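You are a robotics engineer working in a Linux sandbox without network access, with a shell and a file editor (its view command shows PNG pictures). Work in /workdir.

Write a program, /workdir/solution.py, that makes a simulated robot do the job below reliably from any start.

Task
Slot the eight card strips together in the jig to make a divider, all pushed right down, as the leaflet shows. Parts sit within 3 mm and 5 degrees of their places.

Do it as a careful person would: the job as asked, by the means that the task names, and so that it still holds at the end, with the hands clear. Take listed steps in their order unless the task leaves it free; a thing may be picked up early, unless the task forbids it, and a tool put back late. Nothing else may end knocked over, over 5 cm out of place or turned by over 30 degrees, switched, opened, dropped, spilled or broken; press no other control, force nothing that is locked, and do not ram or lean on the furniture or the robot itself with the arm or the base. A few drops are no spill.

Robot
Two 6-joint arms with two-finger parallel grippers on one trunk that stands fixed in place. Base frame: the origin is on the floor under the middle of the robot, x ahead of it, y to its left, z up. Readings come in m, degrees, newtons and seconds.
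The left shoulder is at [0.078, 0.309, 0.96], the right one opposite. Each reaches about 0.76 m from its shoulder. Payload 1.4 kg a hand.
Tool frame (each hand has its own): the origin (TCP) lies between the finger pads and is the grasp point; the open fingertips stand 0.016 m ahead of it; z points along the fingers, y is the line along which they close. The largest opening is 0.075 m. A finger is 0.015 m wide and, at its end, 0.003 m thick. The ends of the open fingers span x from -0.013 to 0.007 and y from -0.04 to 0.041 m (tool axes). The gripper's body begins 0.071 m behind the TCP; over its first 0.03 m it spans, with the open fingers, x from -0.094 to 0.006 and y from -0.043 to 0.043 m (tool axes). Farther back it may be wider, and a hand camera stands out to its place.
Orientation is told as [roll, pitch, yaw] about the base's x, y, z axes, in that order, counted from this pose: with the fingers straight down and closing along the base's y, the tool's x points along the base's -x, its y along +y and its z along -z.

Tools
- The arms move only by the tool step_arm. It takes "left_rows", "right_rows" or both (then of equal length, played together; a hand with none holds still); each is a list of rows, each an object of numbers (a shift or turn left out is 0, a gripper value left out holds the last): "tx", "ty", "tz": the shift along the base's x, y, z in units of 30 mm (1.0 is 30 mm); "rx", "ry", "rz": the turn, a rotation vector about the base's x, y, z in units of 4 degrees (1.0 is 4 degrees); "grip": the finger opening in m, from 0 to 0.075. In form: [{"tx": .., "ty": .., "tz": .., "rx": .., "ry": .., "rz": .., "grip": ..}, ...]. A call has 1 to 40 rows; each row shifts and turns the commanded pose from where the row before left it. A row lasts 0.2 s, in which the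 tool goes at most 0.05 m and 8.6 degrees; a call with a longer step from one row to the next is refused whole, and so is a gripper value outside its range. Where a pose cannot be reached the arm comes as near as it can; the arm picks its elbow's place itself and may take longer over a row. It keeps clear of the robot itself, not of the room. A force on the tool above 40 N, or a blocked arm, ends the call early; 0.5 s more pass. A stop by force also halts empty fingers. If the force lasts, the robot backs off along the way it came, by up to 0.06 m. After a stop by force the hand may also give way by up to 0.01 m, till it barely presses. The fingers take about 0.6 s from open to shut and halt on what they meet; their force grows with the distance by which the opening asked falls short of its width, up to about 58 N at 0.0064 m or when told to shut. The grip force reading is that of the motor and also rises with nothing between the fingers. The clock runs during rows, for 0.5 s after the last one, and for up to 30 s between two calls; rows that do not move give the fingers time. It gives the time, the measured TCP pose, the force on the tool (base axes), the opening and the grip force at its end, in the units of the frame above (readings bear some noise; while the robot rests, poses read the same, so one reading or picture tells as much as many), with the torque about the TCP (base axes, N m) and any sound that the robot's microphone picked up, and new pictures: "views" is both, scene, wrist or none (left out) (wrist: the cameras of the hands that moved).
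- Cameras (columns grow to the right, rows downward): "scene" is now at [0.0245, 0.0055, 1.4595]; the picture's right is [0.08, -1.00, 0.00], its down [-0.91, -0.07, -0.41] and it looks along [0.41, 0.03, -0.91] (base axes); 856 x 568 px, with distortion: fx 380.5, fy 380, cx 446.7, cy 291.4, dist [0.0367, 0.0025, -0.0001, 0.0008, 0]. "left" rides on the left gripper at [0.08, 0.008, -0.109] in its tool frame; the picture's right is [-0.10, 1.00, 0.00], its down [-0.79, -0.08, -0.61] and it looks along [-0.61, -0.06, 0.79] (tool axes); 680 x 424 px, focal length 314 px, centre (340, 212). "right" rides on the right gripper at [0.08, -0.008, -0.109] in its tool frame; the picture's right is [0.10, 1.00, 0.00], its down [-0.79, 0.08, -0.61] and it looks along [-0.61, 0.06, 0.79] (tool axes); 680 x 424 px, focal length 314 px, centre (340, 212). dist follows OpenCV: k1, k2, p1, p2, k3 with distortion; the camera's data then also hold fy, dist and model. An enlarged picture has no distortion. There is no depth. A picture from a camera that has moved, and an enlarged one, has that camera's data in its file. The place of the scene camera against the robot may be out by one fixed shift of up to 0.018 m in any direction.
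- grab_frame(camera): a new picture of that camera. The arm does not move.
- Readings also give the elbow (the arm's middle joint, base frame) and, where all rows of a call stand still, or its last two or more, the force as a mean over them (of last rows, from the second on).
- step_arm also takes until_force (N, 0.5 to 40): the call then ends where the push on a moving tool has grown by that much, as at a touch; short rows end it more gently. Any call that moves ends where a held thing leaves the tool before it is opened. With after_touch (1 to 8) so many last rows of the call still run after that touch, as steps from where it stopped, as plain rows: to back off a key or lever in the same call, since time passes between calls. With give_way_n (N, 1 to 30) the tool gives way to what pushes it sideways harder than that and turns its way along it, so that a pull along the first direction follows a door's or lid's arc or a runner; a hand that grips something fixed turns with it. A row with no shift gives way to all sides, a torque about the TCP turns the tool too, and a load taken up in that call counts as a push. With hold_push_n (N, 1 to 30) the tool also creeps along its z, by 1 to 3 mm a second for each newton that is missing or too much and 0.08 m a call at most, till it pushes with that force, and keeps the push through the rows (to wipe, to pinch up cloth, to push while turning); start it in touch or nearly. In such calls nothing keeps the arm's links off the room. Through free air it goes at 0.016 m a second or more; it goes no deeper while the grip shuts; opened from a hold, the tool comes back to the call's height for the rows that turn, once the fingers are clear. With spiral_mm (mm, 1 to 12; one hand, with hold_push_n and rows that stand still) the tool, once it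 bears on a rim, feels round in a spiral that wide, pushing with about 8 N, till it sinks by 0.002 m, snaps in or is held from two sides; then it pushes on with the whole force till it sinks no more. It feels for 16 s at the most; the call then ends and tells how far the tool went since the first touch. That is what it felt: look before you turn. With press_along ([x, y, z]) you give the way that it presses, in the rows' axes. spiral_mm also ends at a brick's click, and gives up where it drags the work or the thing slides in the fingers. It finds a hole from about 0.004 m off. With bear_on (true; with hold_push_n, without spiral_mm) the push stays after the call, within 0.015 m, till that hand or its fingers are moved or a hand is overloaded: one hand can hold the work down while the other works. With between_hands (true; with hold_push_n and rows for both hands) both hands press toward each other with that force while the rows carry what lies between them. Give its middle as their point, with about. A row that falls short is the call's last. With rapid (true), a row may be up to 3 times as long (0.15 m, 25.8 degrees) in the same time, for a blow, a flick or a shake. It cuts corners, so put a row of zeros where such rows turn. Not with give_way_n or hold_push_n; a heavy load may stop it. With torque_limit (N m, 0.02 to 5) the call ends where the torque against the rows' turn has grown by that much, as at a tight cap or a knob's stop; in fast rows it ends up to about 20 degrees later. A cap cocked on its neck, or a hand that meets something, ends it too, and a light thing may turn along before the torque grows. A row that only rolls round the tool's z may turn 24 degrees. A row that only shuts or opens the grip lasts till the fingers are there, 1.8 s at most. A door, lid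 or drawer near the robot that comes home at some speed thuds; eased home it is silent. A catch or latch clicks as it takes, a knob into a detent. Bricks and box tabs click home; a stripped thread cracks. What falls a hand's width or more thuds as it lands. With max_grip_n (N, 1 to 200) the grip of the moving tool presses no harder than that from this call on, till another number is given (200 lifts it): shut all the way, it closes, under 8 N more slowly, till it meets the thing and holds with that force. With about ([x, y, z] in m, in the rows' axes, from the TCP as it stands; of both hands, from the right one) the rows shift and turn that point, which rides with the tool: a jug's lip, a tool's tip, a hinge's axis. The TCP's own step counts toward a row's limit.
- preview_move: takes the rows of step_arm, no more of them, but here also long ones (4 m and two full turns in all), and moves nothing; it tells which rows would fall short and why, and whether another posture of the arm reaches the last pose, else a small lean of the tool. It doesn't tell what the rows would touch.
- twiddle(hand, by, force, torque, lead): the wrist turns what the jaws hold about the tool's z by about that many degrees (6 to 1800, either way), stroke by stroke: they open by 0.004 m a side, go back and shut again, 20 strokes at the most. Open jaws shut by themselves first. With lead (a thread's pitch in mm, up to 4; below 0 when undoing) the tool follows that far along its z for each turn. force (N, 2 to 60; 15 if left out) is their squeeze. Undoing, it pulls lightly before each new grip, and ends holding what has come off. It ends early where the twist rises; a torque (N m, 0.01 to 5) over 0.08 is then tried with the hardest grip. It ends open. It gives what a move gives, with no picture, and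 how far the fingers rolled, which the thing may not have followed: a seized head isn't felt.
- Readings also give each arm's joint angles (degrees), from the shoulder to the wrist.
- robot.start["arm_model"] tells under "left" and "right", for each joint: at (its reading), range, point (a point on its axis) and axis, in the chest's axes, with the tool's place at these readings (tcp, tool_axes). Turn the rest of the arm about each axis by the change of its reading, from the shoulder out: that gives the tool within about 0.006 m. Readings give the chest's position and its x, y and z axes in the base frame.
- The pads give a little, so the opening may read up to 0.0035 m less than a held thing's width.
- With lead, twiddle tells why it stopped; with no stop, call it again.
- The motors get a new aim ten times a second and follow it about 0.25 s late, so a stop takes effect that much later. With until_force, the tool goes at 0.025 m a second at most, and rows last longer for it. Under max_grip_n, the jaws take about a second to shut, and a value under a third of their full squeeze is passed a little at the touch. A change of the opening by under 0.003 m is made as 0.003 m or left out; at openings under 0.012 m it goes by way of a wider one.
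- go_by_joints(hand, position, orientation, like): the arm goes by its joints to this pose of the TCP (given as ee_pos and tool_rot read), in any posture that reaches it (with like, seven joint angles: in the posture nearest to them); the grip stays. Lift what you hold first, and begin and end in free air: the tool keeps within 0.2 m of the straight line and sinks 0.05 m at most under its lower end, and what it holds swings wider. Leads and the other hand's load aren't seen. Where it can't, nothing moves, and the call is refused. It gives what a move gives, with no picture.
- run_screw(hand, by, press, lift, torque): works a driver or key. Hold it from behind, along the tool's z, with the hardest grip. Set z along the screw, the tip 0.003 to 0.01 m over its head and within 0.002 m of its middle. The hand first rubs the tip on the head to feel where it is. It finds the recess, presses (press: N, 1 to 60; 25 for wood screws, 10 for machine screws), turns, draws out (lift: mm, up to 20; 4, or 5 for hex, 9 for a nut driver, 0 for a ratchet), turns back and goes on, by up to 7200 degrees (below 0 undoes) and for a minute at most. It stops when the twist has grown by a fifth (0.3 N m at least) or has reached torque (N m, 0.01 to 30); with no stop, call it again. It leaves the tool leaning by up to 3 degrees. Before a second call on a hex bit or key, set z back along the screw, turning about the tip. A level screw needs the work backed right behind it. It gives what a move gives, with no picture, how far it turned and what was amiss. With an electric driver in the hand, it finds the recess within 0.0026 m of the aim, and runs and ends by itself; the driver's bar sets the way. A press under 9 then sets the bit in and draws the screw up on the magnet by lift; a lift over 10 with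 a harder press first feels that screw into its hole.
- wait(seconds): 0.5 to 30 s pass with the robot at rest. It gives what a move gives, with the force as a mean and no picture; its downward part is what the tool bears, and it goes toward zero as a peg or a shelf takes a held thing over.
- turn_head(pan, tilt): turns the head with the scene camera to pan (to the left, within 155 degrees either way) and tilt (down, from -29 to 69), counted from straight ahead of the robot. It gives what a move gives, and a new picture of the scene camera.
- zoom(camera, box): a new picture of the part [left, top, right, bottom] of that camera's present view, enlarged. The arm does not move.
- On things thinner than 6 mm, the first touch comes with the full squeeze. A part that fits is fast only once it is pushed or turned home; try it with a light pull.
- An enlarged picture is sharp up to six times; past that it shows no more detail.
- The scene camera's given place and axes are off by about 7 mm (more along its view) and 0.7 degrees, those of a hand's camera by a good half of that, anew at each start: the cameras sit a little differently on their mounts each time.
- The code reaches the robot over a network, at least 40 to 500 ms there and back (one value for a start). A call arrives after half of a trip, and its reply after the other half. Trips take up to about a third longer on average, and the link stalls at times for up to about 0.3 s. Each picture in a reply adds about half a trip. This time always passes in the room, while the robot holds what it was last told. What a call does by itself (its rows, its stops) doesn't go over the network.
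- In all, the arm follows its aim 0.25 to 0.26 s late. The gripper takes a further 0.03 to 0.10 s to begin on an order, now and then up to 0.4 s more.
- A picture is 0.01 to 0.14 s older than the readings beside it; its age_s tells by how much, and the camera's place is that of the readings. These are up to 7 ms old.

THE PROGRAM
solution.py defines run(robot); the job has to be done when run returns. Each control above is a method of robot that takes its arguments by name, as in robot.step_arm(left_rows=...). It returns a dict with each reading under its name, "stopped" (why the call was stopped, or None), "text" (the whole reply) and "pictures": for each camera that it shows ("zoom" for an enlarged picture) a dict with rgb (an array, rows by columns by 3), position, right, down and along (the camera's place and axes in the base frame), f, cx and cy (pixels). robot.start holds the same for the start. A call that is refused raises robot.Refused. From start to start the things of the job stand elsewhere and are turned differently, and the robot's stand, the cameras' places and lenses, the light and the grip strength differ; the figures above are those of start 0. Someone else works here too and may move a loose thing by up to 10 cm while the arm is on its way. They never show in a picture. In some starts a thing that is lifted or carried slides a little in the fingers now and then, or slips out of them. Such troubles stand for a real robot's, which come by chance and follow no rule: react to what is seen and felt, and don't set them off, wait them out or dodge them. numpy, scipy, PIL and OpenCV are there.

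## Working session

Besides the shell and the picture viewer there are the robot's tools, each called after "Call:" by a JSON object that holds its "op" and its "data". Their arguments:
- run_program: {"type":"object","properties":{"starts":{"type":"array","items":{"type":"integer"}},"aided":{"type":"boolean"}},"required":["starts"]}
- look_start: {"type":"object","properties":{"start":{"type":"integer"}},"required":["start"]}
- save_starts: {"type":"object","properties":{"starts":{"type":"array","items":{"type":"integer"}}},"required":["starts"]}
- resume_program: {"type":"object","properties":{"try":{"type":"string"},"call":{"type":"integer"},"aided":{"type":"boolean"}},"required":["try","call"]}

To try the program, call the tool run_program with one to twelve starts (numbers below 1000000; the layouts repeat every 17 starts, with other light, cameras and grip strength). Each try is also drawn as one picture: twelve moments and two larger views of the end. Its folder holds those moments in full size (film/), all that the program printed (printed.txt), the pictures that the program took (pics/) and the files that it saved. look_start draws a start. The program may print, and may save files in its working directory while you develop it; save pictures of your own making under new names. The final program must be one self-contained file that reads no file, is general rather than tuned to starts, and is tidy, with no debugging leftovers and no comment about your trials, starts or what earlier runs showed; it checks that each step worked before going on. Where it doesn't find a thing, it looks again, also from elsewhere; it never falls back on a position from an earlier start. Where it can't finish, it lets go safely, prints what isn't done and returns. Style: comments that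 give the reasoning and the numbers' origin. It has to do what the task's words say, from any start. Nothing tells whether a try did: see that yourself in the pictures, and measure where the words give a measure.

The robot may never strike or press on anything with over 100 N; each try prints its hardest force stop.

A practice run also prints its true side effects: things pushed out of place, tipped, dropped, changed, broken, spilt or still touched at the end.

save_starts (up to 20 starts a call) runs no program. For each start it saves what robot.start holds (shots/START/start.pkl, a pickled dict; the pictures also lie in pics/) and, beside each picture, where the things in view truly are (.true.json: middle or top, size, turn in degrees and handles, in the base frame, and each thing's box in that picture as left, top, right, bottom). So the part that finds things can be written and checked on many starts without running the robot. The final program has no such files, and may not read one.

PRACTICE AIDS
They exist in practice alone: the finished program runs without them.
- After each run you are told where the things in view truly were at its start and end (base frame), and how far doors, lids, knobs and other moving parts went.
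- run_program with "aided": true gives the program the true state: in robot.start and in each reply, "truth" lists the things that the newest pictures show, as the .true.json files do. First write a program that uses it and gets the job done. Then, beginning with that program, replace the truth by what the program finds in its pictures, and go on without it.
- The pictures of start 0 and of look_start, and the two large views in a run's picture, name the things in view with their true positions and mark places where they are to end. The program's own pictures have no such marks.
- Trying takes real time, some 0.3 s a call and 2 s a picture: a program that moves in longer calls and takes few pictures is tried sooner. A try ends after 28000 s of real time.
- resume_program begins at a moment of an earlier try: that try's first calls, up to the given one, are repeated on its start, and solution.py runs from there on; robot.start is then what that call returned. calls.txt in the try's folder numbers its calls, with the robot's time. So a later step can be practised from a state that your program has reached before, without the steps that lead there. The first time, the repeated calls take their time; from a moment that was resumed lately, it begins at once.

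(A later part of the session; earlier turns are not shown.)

Call:
{"op": "run_program", "data": {"starts": [18,21,22,23,24,25,26,27,28,29,32,33], "aided": true}}

```text
start 18: the program ran to its end; ended at 131 s after 68 calls; force stops 0; side effects: none; picture: runs/015_start18/film.png
truly, at the start (base frame, m): divider jig middle [0.443, -0.035, 0.763], turned 86.0 degrees; divider strip middle [0.383, 0.315, 0.777], turned 4.0 degrees; divider strip middle [0.386, 0.271, 0.777], turned 4.0 degrees; divider strip middle [0.389, 0.227, 0.777], turned 4.0 degrees; divider strip middle [0.392, 0.183, 0.777], turned 4.0 degrees; divider strip middle [0.5, -0.247, 0.777], turned -23.0 degrees; divider strip middle [0.482, -0.287, 0.777], turned -23.0 degrees; divider strip middle [0.465, -0.328, 0.777], turned -23.0 degrees; divider strip middle [0.447, -0.368, 0.777], turned -23.0 degrees; blue strip rack middle [0.388, 0.249, 0.754], turned -86.0 degrees; grey strip rack middle [0.474, -0.307, 0.754], turned -113.0 degrees
truly, at the end (base frame, m): divider jig middle [0.417, -0.048, 0.763], turned 108.0 degrees; divider strip middle [0.383, 0.315, 0.777], turned 4.0 degrees; divider strip middle [0.386, 0.271, 0.777], turned 4.0 degrees; divider strip middle [0.389, 0.227, 0.777], turned 4.0 degrees; divider strip middle [0.392, 0.183, 0.777], turned 4.0 degrees; divider strip middle [0.5, -0.247, 0.777], turned -23.0 degrees; divider strip middle [0.482, -0.287, 0.777], turned -23.0 degrees; divider strip middle [0.465, -0.328, 0.777], turned -23.0 degrees; divider strip middle [0.447, -0.368, 0.777], turned -23.0 degrees; blue strip rack middle [0.388, 0.249, 0.754], turned -86.0 degrees; grey strip rack middle [0.474, -0.307, 0.754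], turned -113.0 degrees
the jig stand is not where it was
the jig stand was not found
the jig stand was not found
the jig stand was not found
the jig stand was not found
the jig stand was not found
real 293 s, cpu 15, calls 68, robot time 118

start 21: the program ran to its end; ended at 801 s after 376 calls; force stops 0; side effects: none; picture: runs/015_start21/film.png
truly, at the start (base frame, m): divider jig middle [0.498, 0.002, 0.763], turned 75.0 degrees; divider strip middle [0.453, 0.356, 0.777], turned 31.0 degrees; divider strip middle [0.476, 0.318, 0.777], turned 31.0 degrees; divider strip middle [0.499, 0.28, 0.777], turned 31.0 degrees; divider strip middle [0.521, 0.243, 0.777], turned 31.0 degrees; divider strip middle [0.463, -0.198, 0.777], turned -1.0 degrees; divider strip middle [0.463, -0.242, 0.777], turned -1.0 degrees; divider strip middle [0.462, -0.286, 0.777], turned -1.0 degrees; divider strip middle [0.462, -0.33, 0.777], turned -1.0 degrees; blue strip rack middle [0.487, 0.299, 0.754], turned -59.0 degrees; grey strip rack middle [0.462, -0.264, 0.754], turned -91.0 degrees; large taped parcel middle [0.25, -0.88, 0.829], turned -2.0 degrees
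truly, at the end (base frame, m): divider jig middle [0.473, 0.002, 0.763], turned 97.0 degrees; divider strip middle [0.554, 0.011, 0.786], turned -83.0 degrees; divider strip middle [0.499, 0.005, 0.786], turned -83.0 degrees; divider strip middle [0.445, -0.001, 0.786], turned -83.0 degrees; divider strip middle [0.39, -0.008, 0.786], turned -83.0 degrees; divider strip middle [0.481, -0.08, 0.786], turned 7.0 degrees; divider strip middle [0.475, -0.025, 0.786], turned 7.0 degrees; divider strip middle [0.463, 0.084, 0.786], turned 7.0 degrees; divider strip middle [0.469, 0.029, 0.786], turned 7.0 degrees; grey strip rack middle [0.462, -0.264, 0.754], turned -91.0 degrees; blue strip rack middle [0.488, 0.299, 0.754], turned -59.0 degrees
a strip does not go down in the jig stand
real 1978 s, cpu 103, calls 376, robot time 798

start 22: the program ran to its end; ended at 479 s after 260 calls; force stops 0; side effects: none; picture: runs/015_start22/film.png
truly, at the start (base frame, m): divider jig middle [0.369, -0.027, 0.763], turned -88.0 degrees; divider strip middle [0.494, 0.318, 0.777], turned -11.0 degrees; divider strip middle [0.486, 0.275, 0.777], turned -11.0 degrees; divider strip middle [0.477, 0.232, 0.777], turned -11.0 degrees; divider strip middle [0.469, 0.189, 0.777], turned -11.0 degrees; divider strip middle [0.487, -0.257, 0.777], turned 9.0 degrees; divider strip middle [0.494, -0.301, 0.777], turned 9.0 degrees; divider strip middle [0.501, -0.344, 0.777], turned 9.0 degrees; divider strip middle [0.508, -0.388, 0.777], turned 9.0 degrees; blue strip rack middle [0.482, 0.253, 0.754], turned -101.0 degrees; grey strip rack middle [0.497, -0.322, 0.754], turned -81.0 degrees
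truly, at the end (base frame, m): divider jig middle [0.369, -0.027, 0.763], turned -88.0 degrees; divider strip middle [0.286, -0.031, 0.786], turned -88.0 degrees; divider strip middle [0.341, -0.029, 0.786], turned -88.0 degrees; divider strip middle [0.451, -0.024, 0.786], turned -88.0 degrees; divider strip middle [0.396, -0.026, 0.786], turned -88.0 degrees; divider strip middle [0.366, 0.055, 0.786], turned 2.0 degrees; divider strip middle [0.368, 0.0, 0.786], turned 2.0 degrees; divider strip middle [0.37, -0.055, 0.786], turned 2.0 degrees; divider strip middle [0.372, -0.11, 0.786], turned 2.0 degrees; grey strip rack middle [0.497, -0.322, 0.754], turned -81.0 degrees; blue strip rack middle [0.482, 0.253, 0.754], turned -101.0 degrees
real 1216 s, cpu 71, calls 260, robot time 476

start 23: the program ran to its end; ended at 532 s after 275 calls; force stops 0; side effects: none; picture: runs/015_start23/film.png
truly, at the start (base frame, m): divider jig middle [0.4, -0.067, 0.763], turned -20.0 degrees; divider strip middle [0.384, 0.278, 0.777], turned -3.0 degrees; divider strip middle [0.381, 0.234, 0.777], turned -3.0 degrees; divider strip middle [0.379, 0.19, 0.777], turned -3.0 degrees; divider strip middle [0.377, 0.146, 0.777], turned -3.0 degrees; divider strip middle [0.417, -0.273, 0.777], turned -8.0 degrees; divider strip middle [0.411, -0.316, 0.777], turned -8.0 degrees; divider strip middle [0.405, -0.36, 0.777], turned -8.0 degrees; divider strip middle [0.399, -0.403, 0.777], turned -8.0 degrees; grey strip rack middle [0.408, -0.338, 0.754], turned -98.0 degrees; blue strip rack middle [0.38, 0.212, 0.754], turned -93.0 degrees
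truly, at the end (base frame, m): divider jig middle [0.4, -0.067, 0.763], turned -20.0 degrees; divider strip middle [0.372, -0.145, 0.786], turned -20.0 degrees; divider strip middle [0.391, -0.093, 0.786], turned -20.0 degrees; divider strip middle [0.41, -0.042, 0.786], turned -20.0 degrees; divider strip middle [0.428, 0.01, 0.786], turned -20.0 degrees; divider strip middle [0.323, -0.039, 0.786], turned 70.0 degrees; divider strip middle [0.426, -0.077, 0.786], turned 70.0 degrees; divider strip middle [0.477, -0.096, 0.786], turned 70.0 degrees; divider strip middle [0.374, -0.058, 0.786], turned 70.0 degrees; grey strip rack middle [0.408, -0.338, 0.754], turned -98.0 degrees; blue strip rack middle [0.38, 0.212, 0.754], turned -93.0 degrees
real 1305 s, cpu 71, calls 275, robot time 529

start 24: the program ran to its end; ended at 228 s after 111 calls; force stops 0; side effects: none; picture: runs/015_start24/film.png
truly, at the start (base frame, m): divider jig middle [0.509, 0.102, 0.763], turned 78.0 degrees; divider strip middle [0.52, 0.421, 0.777], turned 2.0 degrees; divider strip middle [0.522, 0.377, 0.777], turned 2.0 degrees; divider strip middle [0.524, 0.333, 0.777], turned 2.0 degrees; divider strip middle [0.526, 0.289, 0.777], turned 2.0 degrees; divider strip middle [0.552, -0.112, 0.777], turned 14.0 degrees; divider strip middle [0.562, -0.154, 0.777], turned 14.0 degrees; divider strip middle [0.573, -0.197, 0.777], turned 14.0 degrees; divider strip middle [0.583, -0.24, 0.777], turned 14.0 degrees; blue strip rack middle [0.523, 0.355, 0.754], turned -88.0 degrees; large taped parcel middle [0.35, -0.83, 0.829], turned -2.0 degrees
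truly, at the end (base frame, m): divider jig middle [0.486, 0.1, 0.763], turned 58.0 degrees; divider strip middle [0.52, 0.421, 0.777], turned 2.0 degrees; divider strip middle [0.522, 0.377, 0.777], turned 2.0 degrees; divider strip middle [0.524, 0.333, 0.777], turned 2.0 degrees; divider strip middle [0.526, 0.289, 0.777], turned 2.0 degrees; divider strip middle [0.552, -0.112, 0.777], turned 14.0 degrees; divider strip middle [0.562, -0.154, 0.777], turned 14.0 degrees; divider strip middle [0.556, 0.056, 0.786], turned 58.0 degrees; divider strip middle [0.583, -0.24, 0.777], turned 14.0 degrees; blue strip rack middle [0.523, 0.355, 0.754], turned -88.0 degrees
the left arm cannot reach both the rack and the seat
the blue stand is not where it was
the blue stand is not where it was
the left arm cannot reach both the rack and the seat
the left arm cannot reach both the rack and the seat
the left arm cannot reach both the rack and the seat
real 478 s, cpu 39, calls 111, robot time 214

start 25: the program ran to its end; ended at 702 s after 323 calls; force stops 0; side effects: none; picture: runs/015_start25/film.png
truly, at the start (base frame, m): divider jig middle [0.475, 0.025, 0.763], turned 38.0 degrees; divider strip middle [0.567, 0.376, 0.777], turned -4.0 degrees; divider strip middle [0.564, 0.332, 0.777], turned -4.0 degrees; divider strip middle [0.56, 0.288, 0.777], turned -4.0 degrees; divider strip middle [0.557, 0.244, 0.777], turned -4.0 degrees; divider strip middle [0.495, -0.225, 0.777], turned 21.0 degrees; divider strip middle [0.511, -0.266, 0.777], turned 21.0 degrees; divider strip middle [0.527, -0.307, 0.777], turned 21.0 degrees; divider strip middle [0.543, -0.348, 0.777], turned 21.0 degrees; grey strip rack middle [0.519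, -0.287, 0.754], turned -69.0 degrees; blue strip rack middle [0.562, 0.31, 0.754], turned -94.0 degrees; large taped parcel middle [0.3, -0.88, 0.829], turned -2.0 degrees
truly, at the end (base frame, m): divider jig middle [0.433, 0.006, 0.763], turned 13.0 degrees; divider strip middle [0.414, 0.086, 0.786], turned 14.0 degrees; divider strip middle [0.427, 0.032, 0.786], turned 14.0 degrees; divider strip middle [0.453, -0.074, 0.786], turned 14.0 degrees; divider strip middle [0.44, -0.021, 0.786], turned 14.0 degrees; divider strip middle [0.513, 0.025, 0.786], turned 104.0 degrees; divider strip middle [0.46, 0.012, 0.786], turned 104.0 degrees; divider strip middle [0.406, -0.001, 0.786], turned 104.0 degrees; divider strip middle [0.353, -0.014, 0.786], turned 104.0 degrees; grey strip rack middle [0.519, -0.287, 0.754], turned -68.0 degrees; blue strip rack middle [0.562, 0.31, 0.754], turned -94.0 degrees
real 1641 s, cpu 80, calls 323, robot time 698

start 26: the program ran to its end; ended at 705 s after 338 calls; force stops 0; side effects: none; picture: runs/015_start26/film.png
truly, at the start (base frame, m): divider jig middle [0.499, 0.008, 0.763], turned -96.0 degrees; divider strip middle [0.386, 0.358, 0.777], turned 8.0 degrees; divider strip middle [0.392, 0.314, 0.777], turned 8.0 degrees; divider strip middle [0.398, 0.271, 0.777], turned 8.0 degrees; divider strip middle [0.404, 0.227, 0.777], turned 8.0 degrees; divider strip middle [0.476, -0.174, 0.777], turned -4.0 degrees; divider strip middle [0.474, -0.218, 0.777], turned -4.0 degrees; divider strip middle [0.471, -0.262, 0.777], turned -4.0 degrees; divider strip middle [0.468, -0.306, 0.777], turned -4.0 degrees; grey strip rack middle [0.472, -0.24, 0.754], turned -94.0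 degrees; blue strip rack middle [0.395, 0.292, 0.754], turned -82.0 degrees; divider leaflet middle [0.739, -0.049, 0.873], turned -91.0 degrees
truly, at the end (base frame, m): divider jig middle [0.473, 0.008, 0.763], turned -75.0 degrees; divider strip middle [0.553, 0.029, 0.786], turned -75.0 degrees; divider strip middle [0.499, 0.015, 0.786], turned -75.0 degrees; divider strip middle [0.446, 0.001, 0.786], turned -75.0 degrees; divider strip middle [0.393, -0.013, 0.786], turned -75.0 degrees; divider strip middle [0.494, -0.072, 0.786], turned 14.0 degrees; divider strip middle [0.48, -0.019, 0.786], turned 15.0 degrees; divider strip middle [0.466, 0.035, 0.786], turned 15.0 degrees; divider strip middle [0.452, 0.088, 0.786], turned 15.0 degrees; blue strip rack middle [0.395, 0.292, 0.754], turned -82.0 degrees; grey strip rack middle [0.472, -0.24, 0.754], turned -93.0 degrees
real 1659 s, cpu 84, calls 338, robot time 702

start 27: the program ran to its end; ended at 441 s after 208 calls; force stops 0; side effects: dv high3 is still touched; picture: runs/015_start27/film.png
truly, at the start (base frame, m): divider jig middle [0.496, 0.108, 0.763], turned 171.0 degrees; divider strip middle [0.494, 0.425, 0.777], turned 9.0 degrees; divider strip middle [0.501, 0.382, 0.777], turned 9.0 degrees; divider strip middle [0.508, 0.338, 0.777], turned 9.0 degrees; divider strip middle [0.515, 0.295, 0.777], turned 9.0 degrees; divider strip middle [0.465, -0.141, 0.777], turned -14.0 degrees; divider strip middle [0.454, -0.183, 0.777], turned -14.0 degrees; divider strip middle [0.443, -0.226, 0.777], turned -14.0 degrees; divider strip middle [0.432, -0.269, 0.777], turned -14.0 degrees; grey strip rack middle [0.448, -0.205, 0.754], turned -104.0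 degrees; blue strip rack middle [0.504, 0.36, 0.754], turned -81.0 degrees; large taped parcel middle [0.3, -0.83, 0.829], turned -2.0 degrees
truly, at the end (base frame, m): divider jig middle [0.472, 0.091, 0.763], turned 151.0 degrees; divider strip middle [0.431, 0.02, 0.786], turned -29.0 degrees; divider strip middle [0.511, 0.163, 0.786], turned -29.0 degrees; divider strip middle [0.485, 0.116, 0.786], turned -29.0 degrees; divider strip middle [0.458, 0.068, 0.786], turned -29.0 degrees; divider strip middle [0.465, -0.14, 0.777], turned -14.0 degrees; divider strip middle [0.454, -0.183, 0.777], turned -14.0 degrees; divider strip middle [0.443, -0.226, 0.777], turned -14.0 degrees; divider strip middle [0.245, -0.417, 0.981], turned 1.0 degrees; blue strip rack middle [0.504, 0.36, 0.754], turned -81.0 degrees; grey strip rack middle [0.449, -0.204, 0.754], turned -104.0 degrees; large taped parcel middle [0.3, -0.83, 0.829], turned -2.0 degrees
the jig stand is not where it was
the right arm cannot reach the seat with this grip
the right arm cannot reach along its way
the right arm cannot reach the seat with this grip
the right arm cannot reach the seat with this grip
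the right arm cannot reach the seat with this grip
real 974 s, cpu 59, calls 208, robot time 426

start 28: the program ran to its end; ended at 198 s after 99 calls; force stops 0; side effects: none; picture: runs/015_start28/film.png
truly, at the start (base frame, m): divider jig middle [0.454, 0.055, 0.763], turned -173.0 degrees; divider strip middle [0.484, 0.407, 0.777], turned -32.0 degrees; divider strip middle [0.46, 0.37, 0.777], turned -32.0 degrees; divider strip middle [0.437, 0.333, 0.777], turned -32.0 degrees; divider strip middle [0.413, 0.296, 0.777], turned -32.0 degrees; divider strip middle [0.416, -0.147, 0.777], turned 16.0 degrees; divider strip middle [0.428, -0.19, 0.777], turned 16.0 degrees; divider strip middle [0.44, -0.232, 0.777], turned 16.0 degrees; divider strip middle [0.452, -0.274, 0.777], turned 16.0 degrees; grey strip rack middle [0.434, -0.211, 0.754], turned -74.0 degrees; blue strip rack middle [0.449, 0.352, 0.754], turned -122.0 degrees; large taped parcel middle [0.25, -0.83, 0.829], turned -2.0 degrees
truly, at the end (base frame, m): divider jig middle [0.454, 0.055, 0.763], turned -173.0 degrees; divider strip middle [0.484, 0.407, 0.777], turned -32.0 degrees; divider strip middle [0.46, 0.37, 0.777], turned -32.0 degrees; divider strip middle [0.437, 0.333, 0.777], turned -32.0 degrees; divider strip middle [0.413, 0.296, 0.777], turned -32.0 degrees; divider strip middle [0.428, -0.19, 0.777], turned 16.0 degrees; grey strip rack middle [0.434, -0.211, 0.754], turned -74.0 degrees; blue strip rack middle [0.449, 0.352, 0.754], turned -122.0 degrees; divider leaflet middle [0.741, -0.007, 0.873], turned -96.0 degrees
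the jig stand is not where it was
the jig stand is not where it was
the jig stand is not where it was
the jig stand is not where it was
the jig stand is not where it was
the jig stand is not where it was
real 379 s, cpu 33, calls 99, robot time 197

start 29: the program ran to its end; ended at 17 s after 26 calls; force stops 0; side effects: none; picture: runs/015_start29/film.png
truly, at the start (base frame, m): divider jig middle [0.521, -0.052, 0.763], turned 150.0 degrees; divider strip middle [0.546, 0.276, 0.777], turned 0.0 degrees; divider strip middle [0.546, 0.232, 0.777], turned 0.0 degrees; divider strip middle [0.546, 0.188, 0.777], turned 0.0 degrees; divider strip middle [0.546, 0.144, 0.777], turned 0.0 degrees; divider strip middle [0.547, -0.307, 0.777], turned -2.0 degrees; divider strip middle [0.545, -0.351, 0.777], turned -2.0 degrees; divider strip middle [0.543, -0.395, 0.777], turned -2.0 degrees; divider strip middle [0.541, -0.439, 0.777], turned -2.0 degrees; blue strip rack middle [0.546, 0.21, 0.754], turned -90.0 degrees; grey strip rack middle [0.544, -0.373, 0.754], turned -92.0 degrees
truly, at the end (base frame, m): divider jig middle [0.521, -0.052, 0.763], turned 150.0 degrees; divider strip middle [0.546, 0.276, 0.777], turned 0.0 degrees; divider strip middle [0.546, 0.232, 0.777], turned 0.0 degrees; divider strip middle [0.546, 0.188, 0.777], turned 0.0 degrees; divider strip middle [0.546, 0.144, 0.777], turned 0.0 degrees; divider strip middle [0.547, -0.307, 0.777], turned -2.0 degrees; divider strip middle [0.545, -0.351, 0.777], turned -2.0 degrees; divider strip middle [0.543, -0.395, 0.777], turned -2.0 degrees; divider strip middle [0.541, -0.439, 0.777], turned -2.0 degrees; grey strip rack middle [0.544, -0.373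, 0.754], turned -92.0 degrees; blue strip rack middle [0.546, 0.21, 0.754], turned -90.0 degrees
the jig stand was not found
the jig stand was not found
the jig stand was not found
the jig stand was not found
the jig stand was not found
the jig stand was not found
real 74 s, cpu 5, calls 26, robot time 7

start 32: the program ran to its end; ended at 556 s after 273 calls; force stops 0; side effects: none; picture: runs/015_start32/film.png
truly, at the start (base frame, m): divider jig middle [0.421, -0.06, 0.763], turned 31.0 degrees; divider strip middle [0.446, 0.276, 0.777], turned 0.0 degrees; divider strip middle [0.446, 0.232, 0.777], turned 0.0 degrees; divider strip middle [0.446, 0.188, 0.777], turned 0.0 degrees; divider strip middle [0.446, 0.144, 0.777], turned 0.0 degrees; divider strip middle [0.395, -0.291, 0.777], turned -7.0 degrees; divider strip middle [0.39, -0.335, 0.777], turned -7.0 degrees; divider strip middle [0.385, -0.378, 0.777], turned -7.0 degrees; divider strip middle [0.379, -0.422, 0.777], turned -7.0 degrees; grey strip rack middle [0.387, -0.356, 0.754], turned -97.0 degrees; blue strip rack middle [0.446, 0.21, 0.754], turned -90.0 degrees
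truly, at the end (base frame, m): divider jig middle [0.394, -0.039, 0.763], turned 8.0 degrees; divider strip middle [0.407, -0.121, 0.786], turned 8.0 degrees; divider strip middle [0.399, -0.067, 0.786], turned 8.0 degrees; divider strip middle [0.391, -0.013, 0.786], turned 8.0 degrees; divider strip middle [0.383, 0.042, 0.786], turned 8.0 degrees; divider strip middle [0.476, -0.028, 0.786], turned 98.0 degrees; divider strip middle [0.422, -0.036, 0.786], turned 98.0 degrees; divider strip middle [0.367, -0.044, 0.786], turned 98.0 degrees; divider strip middle [0.314, -0.052, 0.786], turned 98.0 degrees; grey strip rack middle [0.387, -0.356, 0.754], turned -97.0 degrees; blue strip rack middle [0.446, 0.21, 0.754], turned -90.0 degrees
real 1307 s, cpu 71, calls 273, robot time 553

start 33: the program ran to its end; ended at 740 s after 355 calls; force stops 0; side effects: none; picture: runs/015_start33/film.png
truly, at the start (base frame, m): divider jig middle [0.555, -0.089, 0.763], turned -21.0 degrees; divider strip middle [0.526, 0.275, 0.777], turned 4.0 degrees; divider strip middle [0.529, 0.231, 0.777], turned 4.0 degrees; divider strip middle [0.532, 0.187, 0.777], turned 4.0 degrees; divider strip middle [0.536, 0.143, 0.777], turned 4.0 degrees; divider strip middle [0.587, -0.298, 0.777], turned -11.0 degrees; divider strip middle [0.578, -0.341, 0.777], turned -11.0 degrees; divider strip middle [0.569, -0.385, 0.777], turned -11.0 degrees; divider strip middle [0.561, -0.428, 0.777], turned -11.0 degrees; blue strip rack middle [0.531, 0.209, 0.754], turned -86.0 degrees; grey strip rack middle [0.574, -0.363, 0.754], turned -101.0 degrees
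truly, at the end (base frame, m): divider jig middle [0.522, -0.082, 0.763], turned -43.0 degrees; divider strip middle [0.578, -0.022, 0.786], turned -43.0 degrees; divider strip middle [0.541, -0.062, 0.786], turned -43.0 degrees; divider strip middle [0.503, -0.102, 0.786], turned -43.0 degrees; divider strip middle [0.466, -0.142, 0.786], turned -43.0 degrees; divider strip middle [0.462, -0.025, 0.786], turned 47.0 degrees; divider strip middle [0.502, -0.063, 0.786], turned 47.0 degrees; divider strip middle [0.542, -0.101, 0.786], turned 47.0 degrees; divider strip middle [0.582, -0.138, 0.786], turned 47.0 degrees; blue strip rack middle [0.531, 0.209, 0.754], turned -86.0 degrees; grey strip rack middle [0.574, -0.363, 0.754], turned -101.0 degrees
the jig stand is not where it was
the jig stand is not where it was
the jig stand was not found
the jig stand was not found
the jig stand was not found
the jig stand was not found
real 1646 s, cpu 85, calls 355, robot time 729
```

```bash
cd /workdir; for s in 18 24 27 28 29 33; do echo "=== $s"; grep -h "LOST\|TROUBLE\|find\|MOVED\|!!\|census\|survey\|reach\|plan" runs/015_start$s/log.txt | sed 's/np.float64//g' | cut -c1-190 | head -24; done
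```

```text
=== 18
[4 11] find jig [(0.73), (-0.0), (-0.01), (-0.04)] ((0.860248447204969), 966) 0.6335078534031413
[5 11] find blue [(0.56), (0.05), (-0.05), (-0.08)] ((0.9940740740740741), 675) 0.993421052631579
[6 11] find grey [(0.56), (0.1), (-0.03), (-0.09)] ((0.9892307692307692), 650) 0.989247311827957
[6 11] census jig ['0.07', '0.03', '0.05', '0.05', '0.34', '0.00', '0.00', '0.39']
[6 11] census blue ['0.94', '0.93', '0.92', '0.89']
[6 11] census grey ['0.99', '0.98', '0.98', '1.00']
[6 11] survey jig [450.1,-26.8] 87.1 0.86; blue [392.6,256.6] 4.6 0.95; grey [483.4,-298.9] 157.3 0.99;
[19 49] reach lower 3.4117865055604653 3.0550908456344072 [-0.03 -0.01 22.  ]
[38 97] MOVED divider jig [-20. -11.  19.]
[40 102] MOVED divider jig [-6. -2.  3.]
[45 108] LOST 9 0.84(773) o0.18
[45 108] TROUBLE the jig stand is not where it was
[50 118] find jig [(0.82), (0.79), (0.09), (-0.06), (-0.11)] ((0.861271676300578), 865) 0.17857142857142858
[51 118] find jig [(0.82), (0.79), (0.09), (-0.06), (-0.11)] ((0.8614318706697459), 866) 0.16071428571428573
[52 118] find jig [(0.82), (0.79), (0.09), (-0.06), (-0.11)] ((0.19404761904761905), 840) 0.358695652173913
[52 118] TROUBLE the jig stand was not found
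[54 118] find jig [(0.82), (0.79), (0.1), (-0.07), (-0.11)] ((0.8601156069364162), 865) 0.16071428571428573
[55 118] find jig [(0.82), (0.79), (0.1), (-0.07), (-0.11)] ((0.859122401847575), 866) 0.16071428571428573
[56 118] find jig [(0.82), (0.79), (0.1), (-0.07), (-0.11)] ((0.19019836639439908), 857) 0.33695652173913043
[56 118] TROUBLE the jig stand was not found
[58 118] find jig [(0.85), (0.82), (0.09), (-0.07), (-0.11)] ((0.8625866050808314), 866) 0.16071428571428573
[59 118] find jig [(0.85), (0.82), (0.09), (-0.07), (-0.11)] ((0.8614318706697459), 866) 0.16071428571428573
[60 118] find jig [(0.85), (0.82), (0.09), (-0.07), (-0.11)] ((0.19166666666666668), 840) 0.358695652173913
[60 118] TROUBLE the jig stand was not found
=== 24
[3 4] find jig [(0.91), (0.26), (-0.01), (-0.07)] ((0.8710337768679631), 977) 0.5607476635514018
[4 4] find blue [(0.24), (0.07), (0.46), (0.08)] ((0.9757009345794393), 535) 0.9741379310344828
[5 4] find grey [(0.48), (0.16), (-0.04), (-0.07)] ((0.9810964083175804), 529) 0.9741379310344828
[5 4] census jig ['0.02', '0.00', '0.01', '0.01', '0.07', '0.00', '0.00', '0.31']
[5 4] census blue ['0.79', '0.82', '0.86', '0.85']
[5 4] census grey ['1.00', '0.99', '0.99', '1.00']
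[5 4] survey jig [517.6,98.8] 77.9 0.87; blue [577.5,-179.1] 13.7 0.89; grey [577.5,-179.0] 13.7 0.99;
[11 20] reach lower inf inf [0. 0. 0.]
[11 20] plan lower inf 0 0 lean 0 offset 0
[11 20] TROUBLE the left arm cannot reach both the rack and the seat
[14 30] find jig [(0.89), (0.86), (0.08), (-0.05), (-0.09)] ((0.8760245901639344), 976) 0.5887850467289719
[15 30] find blue [(0.75), (0.64), (0.09), (0.66), (0.06)] ((0.9734848484848485), 528) 0.9739130434782609
[16 30] find grey [(0.74), (0.71), (0.1), (-0.08), (-0.1)] ((0.982725527831094), 521) 0.9824561403508771
[16 30] census jig ['0.02', '0.00', '0.02', '0.03', '0.07', '0.00', '0.00', '0.30']
[16 30] census blue ['0.79', '0.80', '0.86', '0.83']
[16 30] census grey ['0.99', '1.00', '0.99', '1.00']
[16 30] survey jig [517.6,98.8] 77.9 0.88; blue [577.4,-179.1] 13.7 0.89; grey [577.4,-179.1] 13.7 0.99;
[22 47] reach lower 13.495753412341418 11.962824694298702 [ -0.04   0.   -22.  ]
[32 79] MOVED divider jig [-17.  -3. -17.]
[34 84] MOVED divider jig [-6.  1. -3.]
[39 90] plan lower 2.0 1 0 lean 35 offset 0
[74 162] reach lower 9.446723793925377 9.446723793925377 [0. 0. 0.]
[74 162] plan lower 1.4 0 0 lean 30 offset 0
[82 177] LOST 17 0.82(510) o0.33
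=== 27
[4 7] find jig [(0.62), (0.16), (-0.01), (-0.07)] ((0.8852459016393442), 854) 0.5163934426229508
[5 7] find blue [(0.48), (0.15), (-0.03), (-0.01)] ((0.9965095986038395), 573) 0.9914529914529915
[6 7] find grey [(0.59), (0.13), (-0.05), (-0.08)] ((0.9865671641791045), 670) 0.98989898989899
[6 7] census jig ['0.20', '0.02', '0.03', '0.05', '0.45', '0.01', '0.01', '0.09']
[6 7] census blue ['0.93', '0.96', '0.98', '0.95']
[6 7] census grey ['0.98', '0.98', '1.00', '0.99']
[6 7] survey jig [502.9,93.0] 170.4 0.89; blue [514.2,345.1] 8.6 0.97; grey [452.7,-219.3] 165.4 0.99;
[19 47] reach lower 8.374728507173016 4.6749894305516015 [ -0.03  -0.02 -22.  ]
[26 61] LOST 6 0.63(445) o0.32
[26 61] TROUBLE the jig stand is not where it was
[31 71] find jig [(0.65), (0.62), (0.19), (-0.06), (-0.11)] ((0.8852459016393442), 854) 0.5203252032520326
[32 71] find blue [(0.59), (0.56), (0.09), (-0.05), (-0.05)] ((1.0), 570) 0.9913793103448276
[33 71] find grey [(0.63), (0.6), (-0.05), (-0.07), (-0.11)] ((0.9865671641791045), 670) 0.98989898989899
[33 71] census jig ['0.21', '0.02', '0.03', '0.05', '0.45', '0.00', '0.00', '0.09']
[33 71] census blue ['0.94', '0.97', '0.98', '0.96']
[33 71] census grey ['0.98', '0.98', '1.00', '0.99']
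[33 71] survey jig [502.9,93.0] 170.4 0.89; blue [514.1,345.0] 8.6 0.98; grey [452.7,-219.3] 165.4 0.99;
[33 71] reach lower 8.375594255006373 4.674486529787094 [ -0.03  -0.02 -22.  ]
[48 108] MOVED divider jig [-25. -15. -19.]
[55 119] plan lower 0.2 2 0 lean 10 offset 0
[83 177] plan lower 0.2 1 0 lean 10 offset 0
[110 230] plan lower 0.2 0 0 lean 10 offset 0
[138 285] plan lower 0.2 0 0 lean 10 offset 0
[166 342] plan upper 2.2 3 1 lean 35 offset 0
=== 28
[3 7] find jig [(0.68), (0.01), (-0.02), (-0.08)] ((0.8642117376294591), 869) 0.5118110236220472
[4 7] find blue [(0.47), (0.03), (0.34), (0.02)] ((0.9735099337748344), 453) 0.9861111111111112
[5 7] find grey [(0.47), (0.05), (0.04), (0.32)] ((0.9799270072992701), 548) 0.9827586206896551
[5 7] census jig ['0.09', '0.08', '0.07', '0.06', '0.05', '0.00', '0.00', '0.34']
[5 7] census blue ['0.96', '0.97', '0.97', '0.90']
[5 7] census grey ['0.93', '0.93', '0.98', '0.97']
[5 7] survey jig [456.0,71.8] 8.1 0.87; blue [447.9,368.4] 148.3 0.96; grey [439.4,-194.1] 16.7 0.96;
[18 42] reach lower 8.470702868597474 4.112950554368487 [ -0.04   0.   -22.  ]
[26 60] LOST 6 0.51(337) o0.33
[26 60] TROUBLE the jig stand is not where it was
[31 70] find jig [(0.61), (0.58), (0.09), (-0.07), (-0.11)] ((0.8688147295742232), 869) 0.5118110236220472
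[32 70] find blue [(0.59), (0.56), (-0.02), (0.42), (0.0)] ((0.9711751662971175), 451) 0.9861111111111112
[33 70] find grey [(0.55), (0.52), (-0.05), (-0.06), (0.43)] ((0.9797794117647058), 544) 0.9827586206896551
[33 70] census jig ['0.08', '0.08', '0.07', '0.06', '0.05', '0.00', '0.00', '0.35']
[33 70] census blue ['0.98', '0.97', '0.96', '0.95']
[33 70] census grey ['0.92', '0.93', '0.98', '0.99']
[33 70] survey jig [456.0,71.8] 8.1 0.87; blue [447.9,368.3] 148.3 0.97; grey [439.4,-194.1] 16.7 0.96;
[33 70] reach lower 8.471434869255669 4.113311361642889 [ -0.04   0.   -22.  ]
[40 86] LOST 8 0.47(339) o0.32
[40 86] TROUBLE the jig stand is not where it was
[45 96] find jig [(0.61), (0.58), (0.1), (-0.08), (-0.11)] ((0.8607594936708861), 869) 0.5196850393700787
[46 96] find blue [(0.6), (0.57), (0.01), (0.42), (0.0)] ((0.9733924611973392), 451) 0.9861111111111112
[47 96] find grey [(0.52), (0.49), (-0.03), (-0.06), (0.39)] ((0.9797794117647058), 544) 0.9827586206896551
[47 96] census jig ['0.07', '0.09', '0.08', '0.06', '0.05', '0.00', '0.00', '0.32']
=== 29
[4 7] find jig [(0.45), (0.12), (-0.02), (-0.07)] ((0.8292993630573249), 785) 0.37962962962962965
[5 7] find jig [(0.45), (0.12), (-0.02), (-0.07)] ((0.24284077892325315), 873) 0.6423841059602649
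[6 7] find jig [(0.45), (0.12), (-0.02), (-0.07)] ((0.3281653746770026), 774) 0.014814814814814815
[6 7] TROUBLE the jig stand was not found
[8 7] find jig [(0.43), (0.15), (-0.02), (-0.07)] ((0.6879699248120301), 798) 0.5
[9 7] find jig [(0.43), (0.15), (-0.02), (-0.07)] ((0.2036613272311213), 874) 0.35526315789473684
[10 7] find jig [(0.43), (0.15), (-0.02), (-0.07)] ((0.29923273657289), 782) 0.014925373134328358
[10 7] TROUBLE the jig stand was not found
[12 7] find jig [(0.44), (0.14), (-0.01), (-0.06)] ((0.6904761904761905), 798) 0.5
[13 7] find jig [(0.44), (0.14), (-0.01), (-0.06)] ((0.2002301495972382), 869) 0.3509933774834437
[14 7] find jig [(0.44), (0.14), (-0.01), (-0.06)] ((0.2928388746803069), 782) 0.014925373134328358
[14 7] TROUBLE the jig stand was not found
[16 7] find jig [(0.43), (0.15), (-0.03), (-0.06)] ((0.6766917293233082), 798) 0.5
[17 7] find jig [(0.43), (0.15), (-0.03), (-0.06)] ((0.2048054919908467), 874) 0.34868421052631576
[18 7] find jig [(0.43), (0.15), (-0.03), (-0.06)] ((0.3063063063063063), 777) 0.015037593984962405
[18 7] TROUBLE the jig stand was not found
[20 7] find jig [(0.43), (0.16), (-0.02), (-0.07)] ((0.6967418546365914), 798) 0.5
[21 7] find jig [(0.43), (0.16), (-0.02), (-0.07)] ((0.19885057471264367), 870) 0.3509933774834437
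[22 7] find jig [(0.43), (0.16), (-0.02), (-0.07)] ((0.3088803088803089), 777) 0.015037593984962405
[22 7] TROUBLE the jig stand was not found
[24 7] find jig [(0.43), (0.15), (-0.02), (-0.07)] ((0.6867167919799498), 798) 0.5
[25 7] find jig [(0.43), (0.15), (-0.02), (-0.07)] ((0.2036613272311213), 874) 0.34868421052631576
[26 7] find jig [(0.43), (0.15), (-0.02), (-0.07)] ((0.2979539641943734), 782) 0.014925373134328358
[26 7] TROUBLE the jig stand was not found
=== 33
[4 7] find jig [(0.53), (0.07), (-0.03), (-0.07)] ((0.8695652173913043), 805) 0.5423728813559322
[5 7] find blue [(0.54), (0.04), (0.08), (-0.08)] ((0.9866131191432396), 747) 0.9935897435897436
[6 7] find grey [(0.69), (0.12), (-0.04), (-0.07)] ((0.978441127694859), 603) 0.9705882352941176
[6 7] census jig ['0.00', '0.05', '0.05', '0.05', '0.45', '0.00', '0.00', '0.05']
[6 7] census blue ['0.97', '0.95', '0.94', '0.91']
[6 7] census grey ['0.99', '1.00', '1.00', '0.99']
[6 7] survey jig [559.6,-63.2] 159.9 0.87; blue [531.8,234.5] 5.1 0.97; grey [582.2,-337.0] 169.4 0.99;
[19 45] reach lower 7.506979234354082 5.149083397530429 [ -0.04   0.   -22.  ]
[31 70] LOST 7 0.68(290) o0.30
[31 70] TROUBLE the jig stand is not where it was
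[36 81] find jig [(0.57), (0.54), (0.13), (0.02), (-0.08)] ((0.8795031055900621), 805) 0.5423728813559322
[37 81] find blue [(0.52), (0.48), (-0.05), (-0.06), (-0.12)] ((0.9945872801082544), 739) 0.9935897435897436
[38 81] find grey [(0.58), (0.55), (0.17), (-0.05), (-0.11)] ((0.9800332778702163), 601) 0.9477611940298507
[38 81] census jig ['0.02', '0.03', '0.05', '0.05', '0.44', '0.00', '0.00', '0.05']
[38 81] census blue ['0.97', '0.94', '0.94', '0.92']
[38 81] census grey ['0.99', '0.99', '1.00', '0.99']
[38 81] survey jig [559.6,-63.2] 159.9 0.88; blue [531.8,234.5] 5.1 0.97; grey [582.2,-337.0] 169.3 0.99;
[38 81] reach lower 7.5065378118162425 5.147077812759408 [ -0.03   0.01 -22.  ]
[48 102] LOST 10 0.65(295) o0.29
[48 102] TROUBLE the jig stand is not where it was
[53 113] find jig [(0.54), (0.51), (0.11), (-0.01), (-0.08)] ((0.8782608695652174), 805) 0.5338983050847458
[54 113] find blue [(0.57), (0.54), (-0.05), (-0.06), (-0.11)] ((0.9918918918918919), 740) 0.9871794871794872
[55 113] find grey [(0.58), (0.55), (0.16), (-0.05), (-0.11)] ((0.9800332778702163), 601) 0.9477611940298507
[55 113] census jig ['0.01', '0.06', '0.05', '0.05', '0.44', '0.00', '0.00', '0.04']
```

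```bash
cd /workdir; grep -c "" runs/015_start*/log.txt; grep -H "ERR\|SLID" runs/015_start*/log.txt | sed 's/runs.015_//; s/.log.txt//' | sed 's/dtool.*| held/held/' | cut -c1-170 | head -70
```

```text
runs/015_start18/log.txt:48
runs/015_start21/log.txt:249
runs/015_start22/log.txt:168
runs/015_start23/log.txt:173
runs/015_start24/log.txt:104
runs/015_start25/log.txt:201
runs/015_start26/log.txt:211
runs/015_start27/log.txt:153
runs/015_start28/log.txt:80
runs/015_start29/log.txt:24
runs/015_start32/log.txt:177
runs/015_start33/log.txt:225
start21:[177 360] look 41 r jig 0.82(475)/0.86(1189) o0.53 held 0.87(76)/0.84(207) 0.1 0.1 -0.3 0.1 -0.1 -0.1  ERR(-1 -1 -91 t-0)  T 
start21:[180 368] look 42 r jig 0.91(549)/0.83(732) o0.50 held 0.95(76)/0.56(9) -0.2 -0.1 0.3 -0.3 0.2 0.1  ERR(23 -81 -78 t-0)  T 
start21:[186 379] look 43 r jig 0.88(608)/0.73(674) o0.50 held 0.93(74)/0.75(4) -0.0 -0.1 -0.1 -0.0 0.0 0.0  ERR(-25 -81 -58 t-1) | loose 0.87(468)/0.71(385)  T 
start21:[192 396] look 44 r jig 0.73(673)/0.66(537) o0.53 held 0.97(74)/0.00(3) -0.0 -0.0 0.0 0.0 0.0 -0.1  ERR(27 -83 -1 t-0)  T 
start21:[216 437] look 50 r jig 0.69(429)/0.70(1264) o0.53 held 0.91(76)/0.79(213) 1.1 0.0 1.4 0.3 0.8 0.0  ERR(-1 -2 -4 t0)  T (1 28 92 y-9 t179)
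start21:[298 627] look 69 r jig 0.84(851)/0.87(1361) o0.54 held 0.95(78)/0.97(62) -0.3 -0.3 1.4 -0.2 0.6 -0.1  ERR(3 -2 -5 t-0)  T 
start21:[301 632] look 70 r jig 0.85(860)/0.91(1359) o0.87 held 0.92(79)/0.97(66) -0.6 -0.0 0.5 -0.1 0.1 -0.0  ERR(2 -1 -5 t0)  T 
start21:[305 645] SLID 169 212 -0.3 -0.1 -1.0 -0.2 0.8 0.1
start21:[319 678] look 75 r jig 0.74(872)/0.81(1370) o0.75 held 0.96(76)/0.94(66) -0.5 -0.1 1.5 -0.0 0.5 -0.0  ERR(1 -2 -4 t1)  T 
start26:[62 147] SLID 212 220 -0.2 0.0 -0.2 -0.1 0.2 0.1
start26:[302 622] look 67 r jig 0.89(689)/0.91(1453) o0.52 held 0.92(72)/0.92(97) -0.3 -0.7 -1.9 -0.9 -1.1 -0.1  ERR(-5 2 7 t-1)  T (82 -6 81 y-90 t179)
start26:[305 627] look 68 r jig 0.90(679)/0.91(1328) o0.52 held 0.99(72)/0.88(93) 0.8 -0.2 -0.3 -0.2 -0.2 -0.1  ERR(-6 3 7 t-1) | loose 0.93(269)/0.95(481)  T (81 -4 72 y
start26:[315 658] look 70 r jig 0.91(691)/0.89(1316) o0.55 held 0.89(73)/0.93(95) -0.1 -0.5 -1.7 -0.7 -0.9 -0.0  ERR(-3 1 6 t-0)  T (78 -5 78 y-90 t179)
start26:[318 663] look 71 r jig 0.95(685)/0.90(1313) o0.50 held 0.96(75)/0.96(93) -0.1 -0.4 -0.2 -0.4 -0.3 -0.1  ERR(-5 1 6 t1) | loose 0.93(275)/0.95(476)  T (81 -2 68 y
start26:[322 670] look 72 r jig 0.91(700)/0.90(1299) o0.49 held 0.95(76)/0.94(93) 0.0 -0.2 -0.1 -0.2 -0.1 -0.0  ERR(-6 2 7 t0) | loose 0.95(282)/0.96(458)  T (82 -6 66 y8
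start26:[328 687] look 73 r jig 0.83(682)/0.85(1258) o0.53 held 0.90(77)/0.89(56) 0.0 -0.5 2.6 -0.2 0.8 0.1  ERR(-9 1 6 t1)  T (82 -1 6 y-90 t179)
start33:[250 532] look 54 r jig 0.75(700)/0.73(832) o0.47 held 0.89(73)/0.87(186) 2.2 -0.1 3.7 0.6 1.1 0.0  ERR(1 -2 -4 t-0)  T (-25 -18 95 y-56 t180)
start33:[285 604] SLID 214 222 0.0 0.1 0.1 0.1 -0.1 0.1
```

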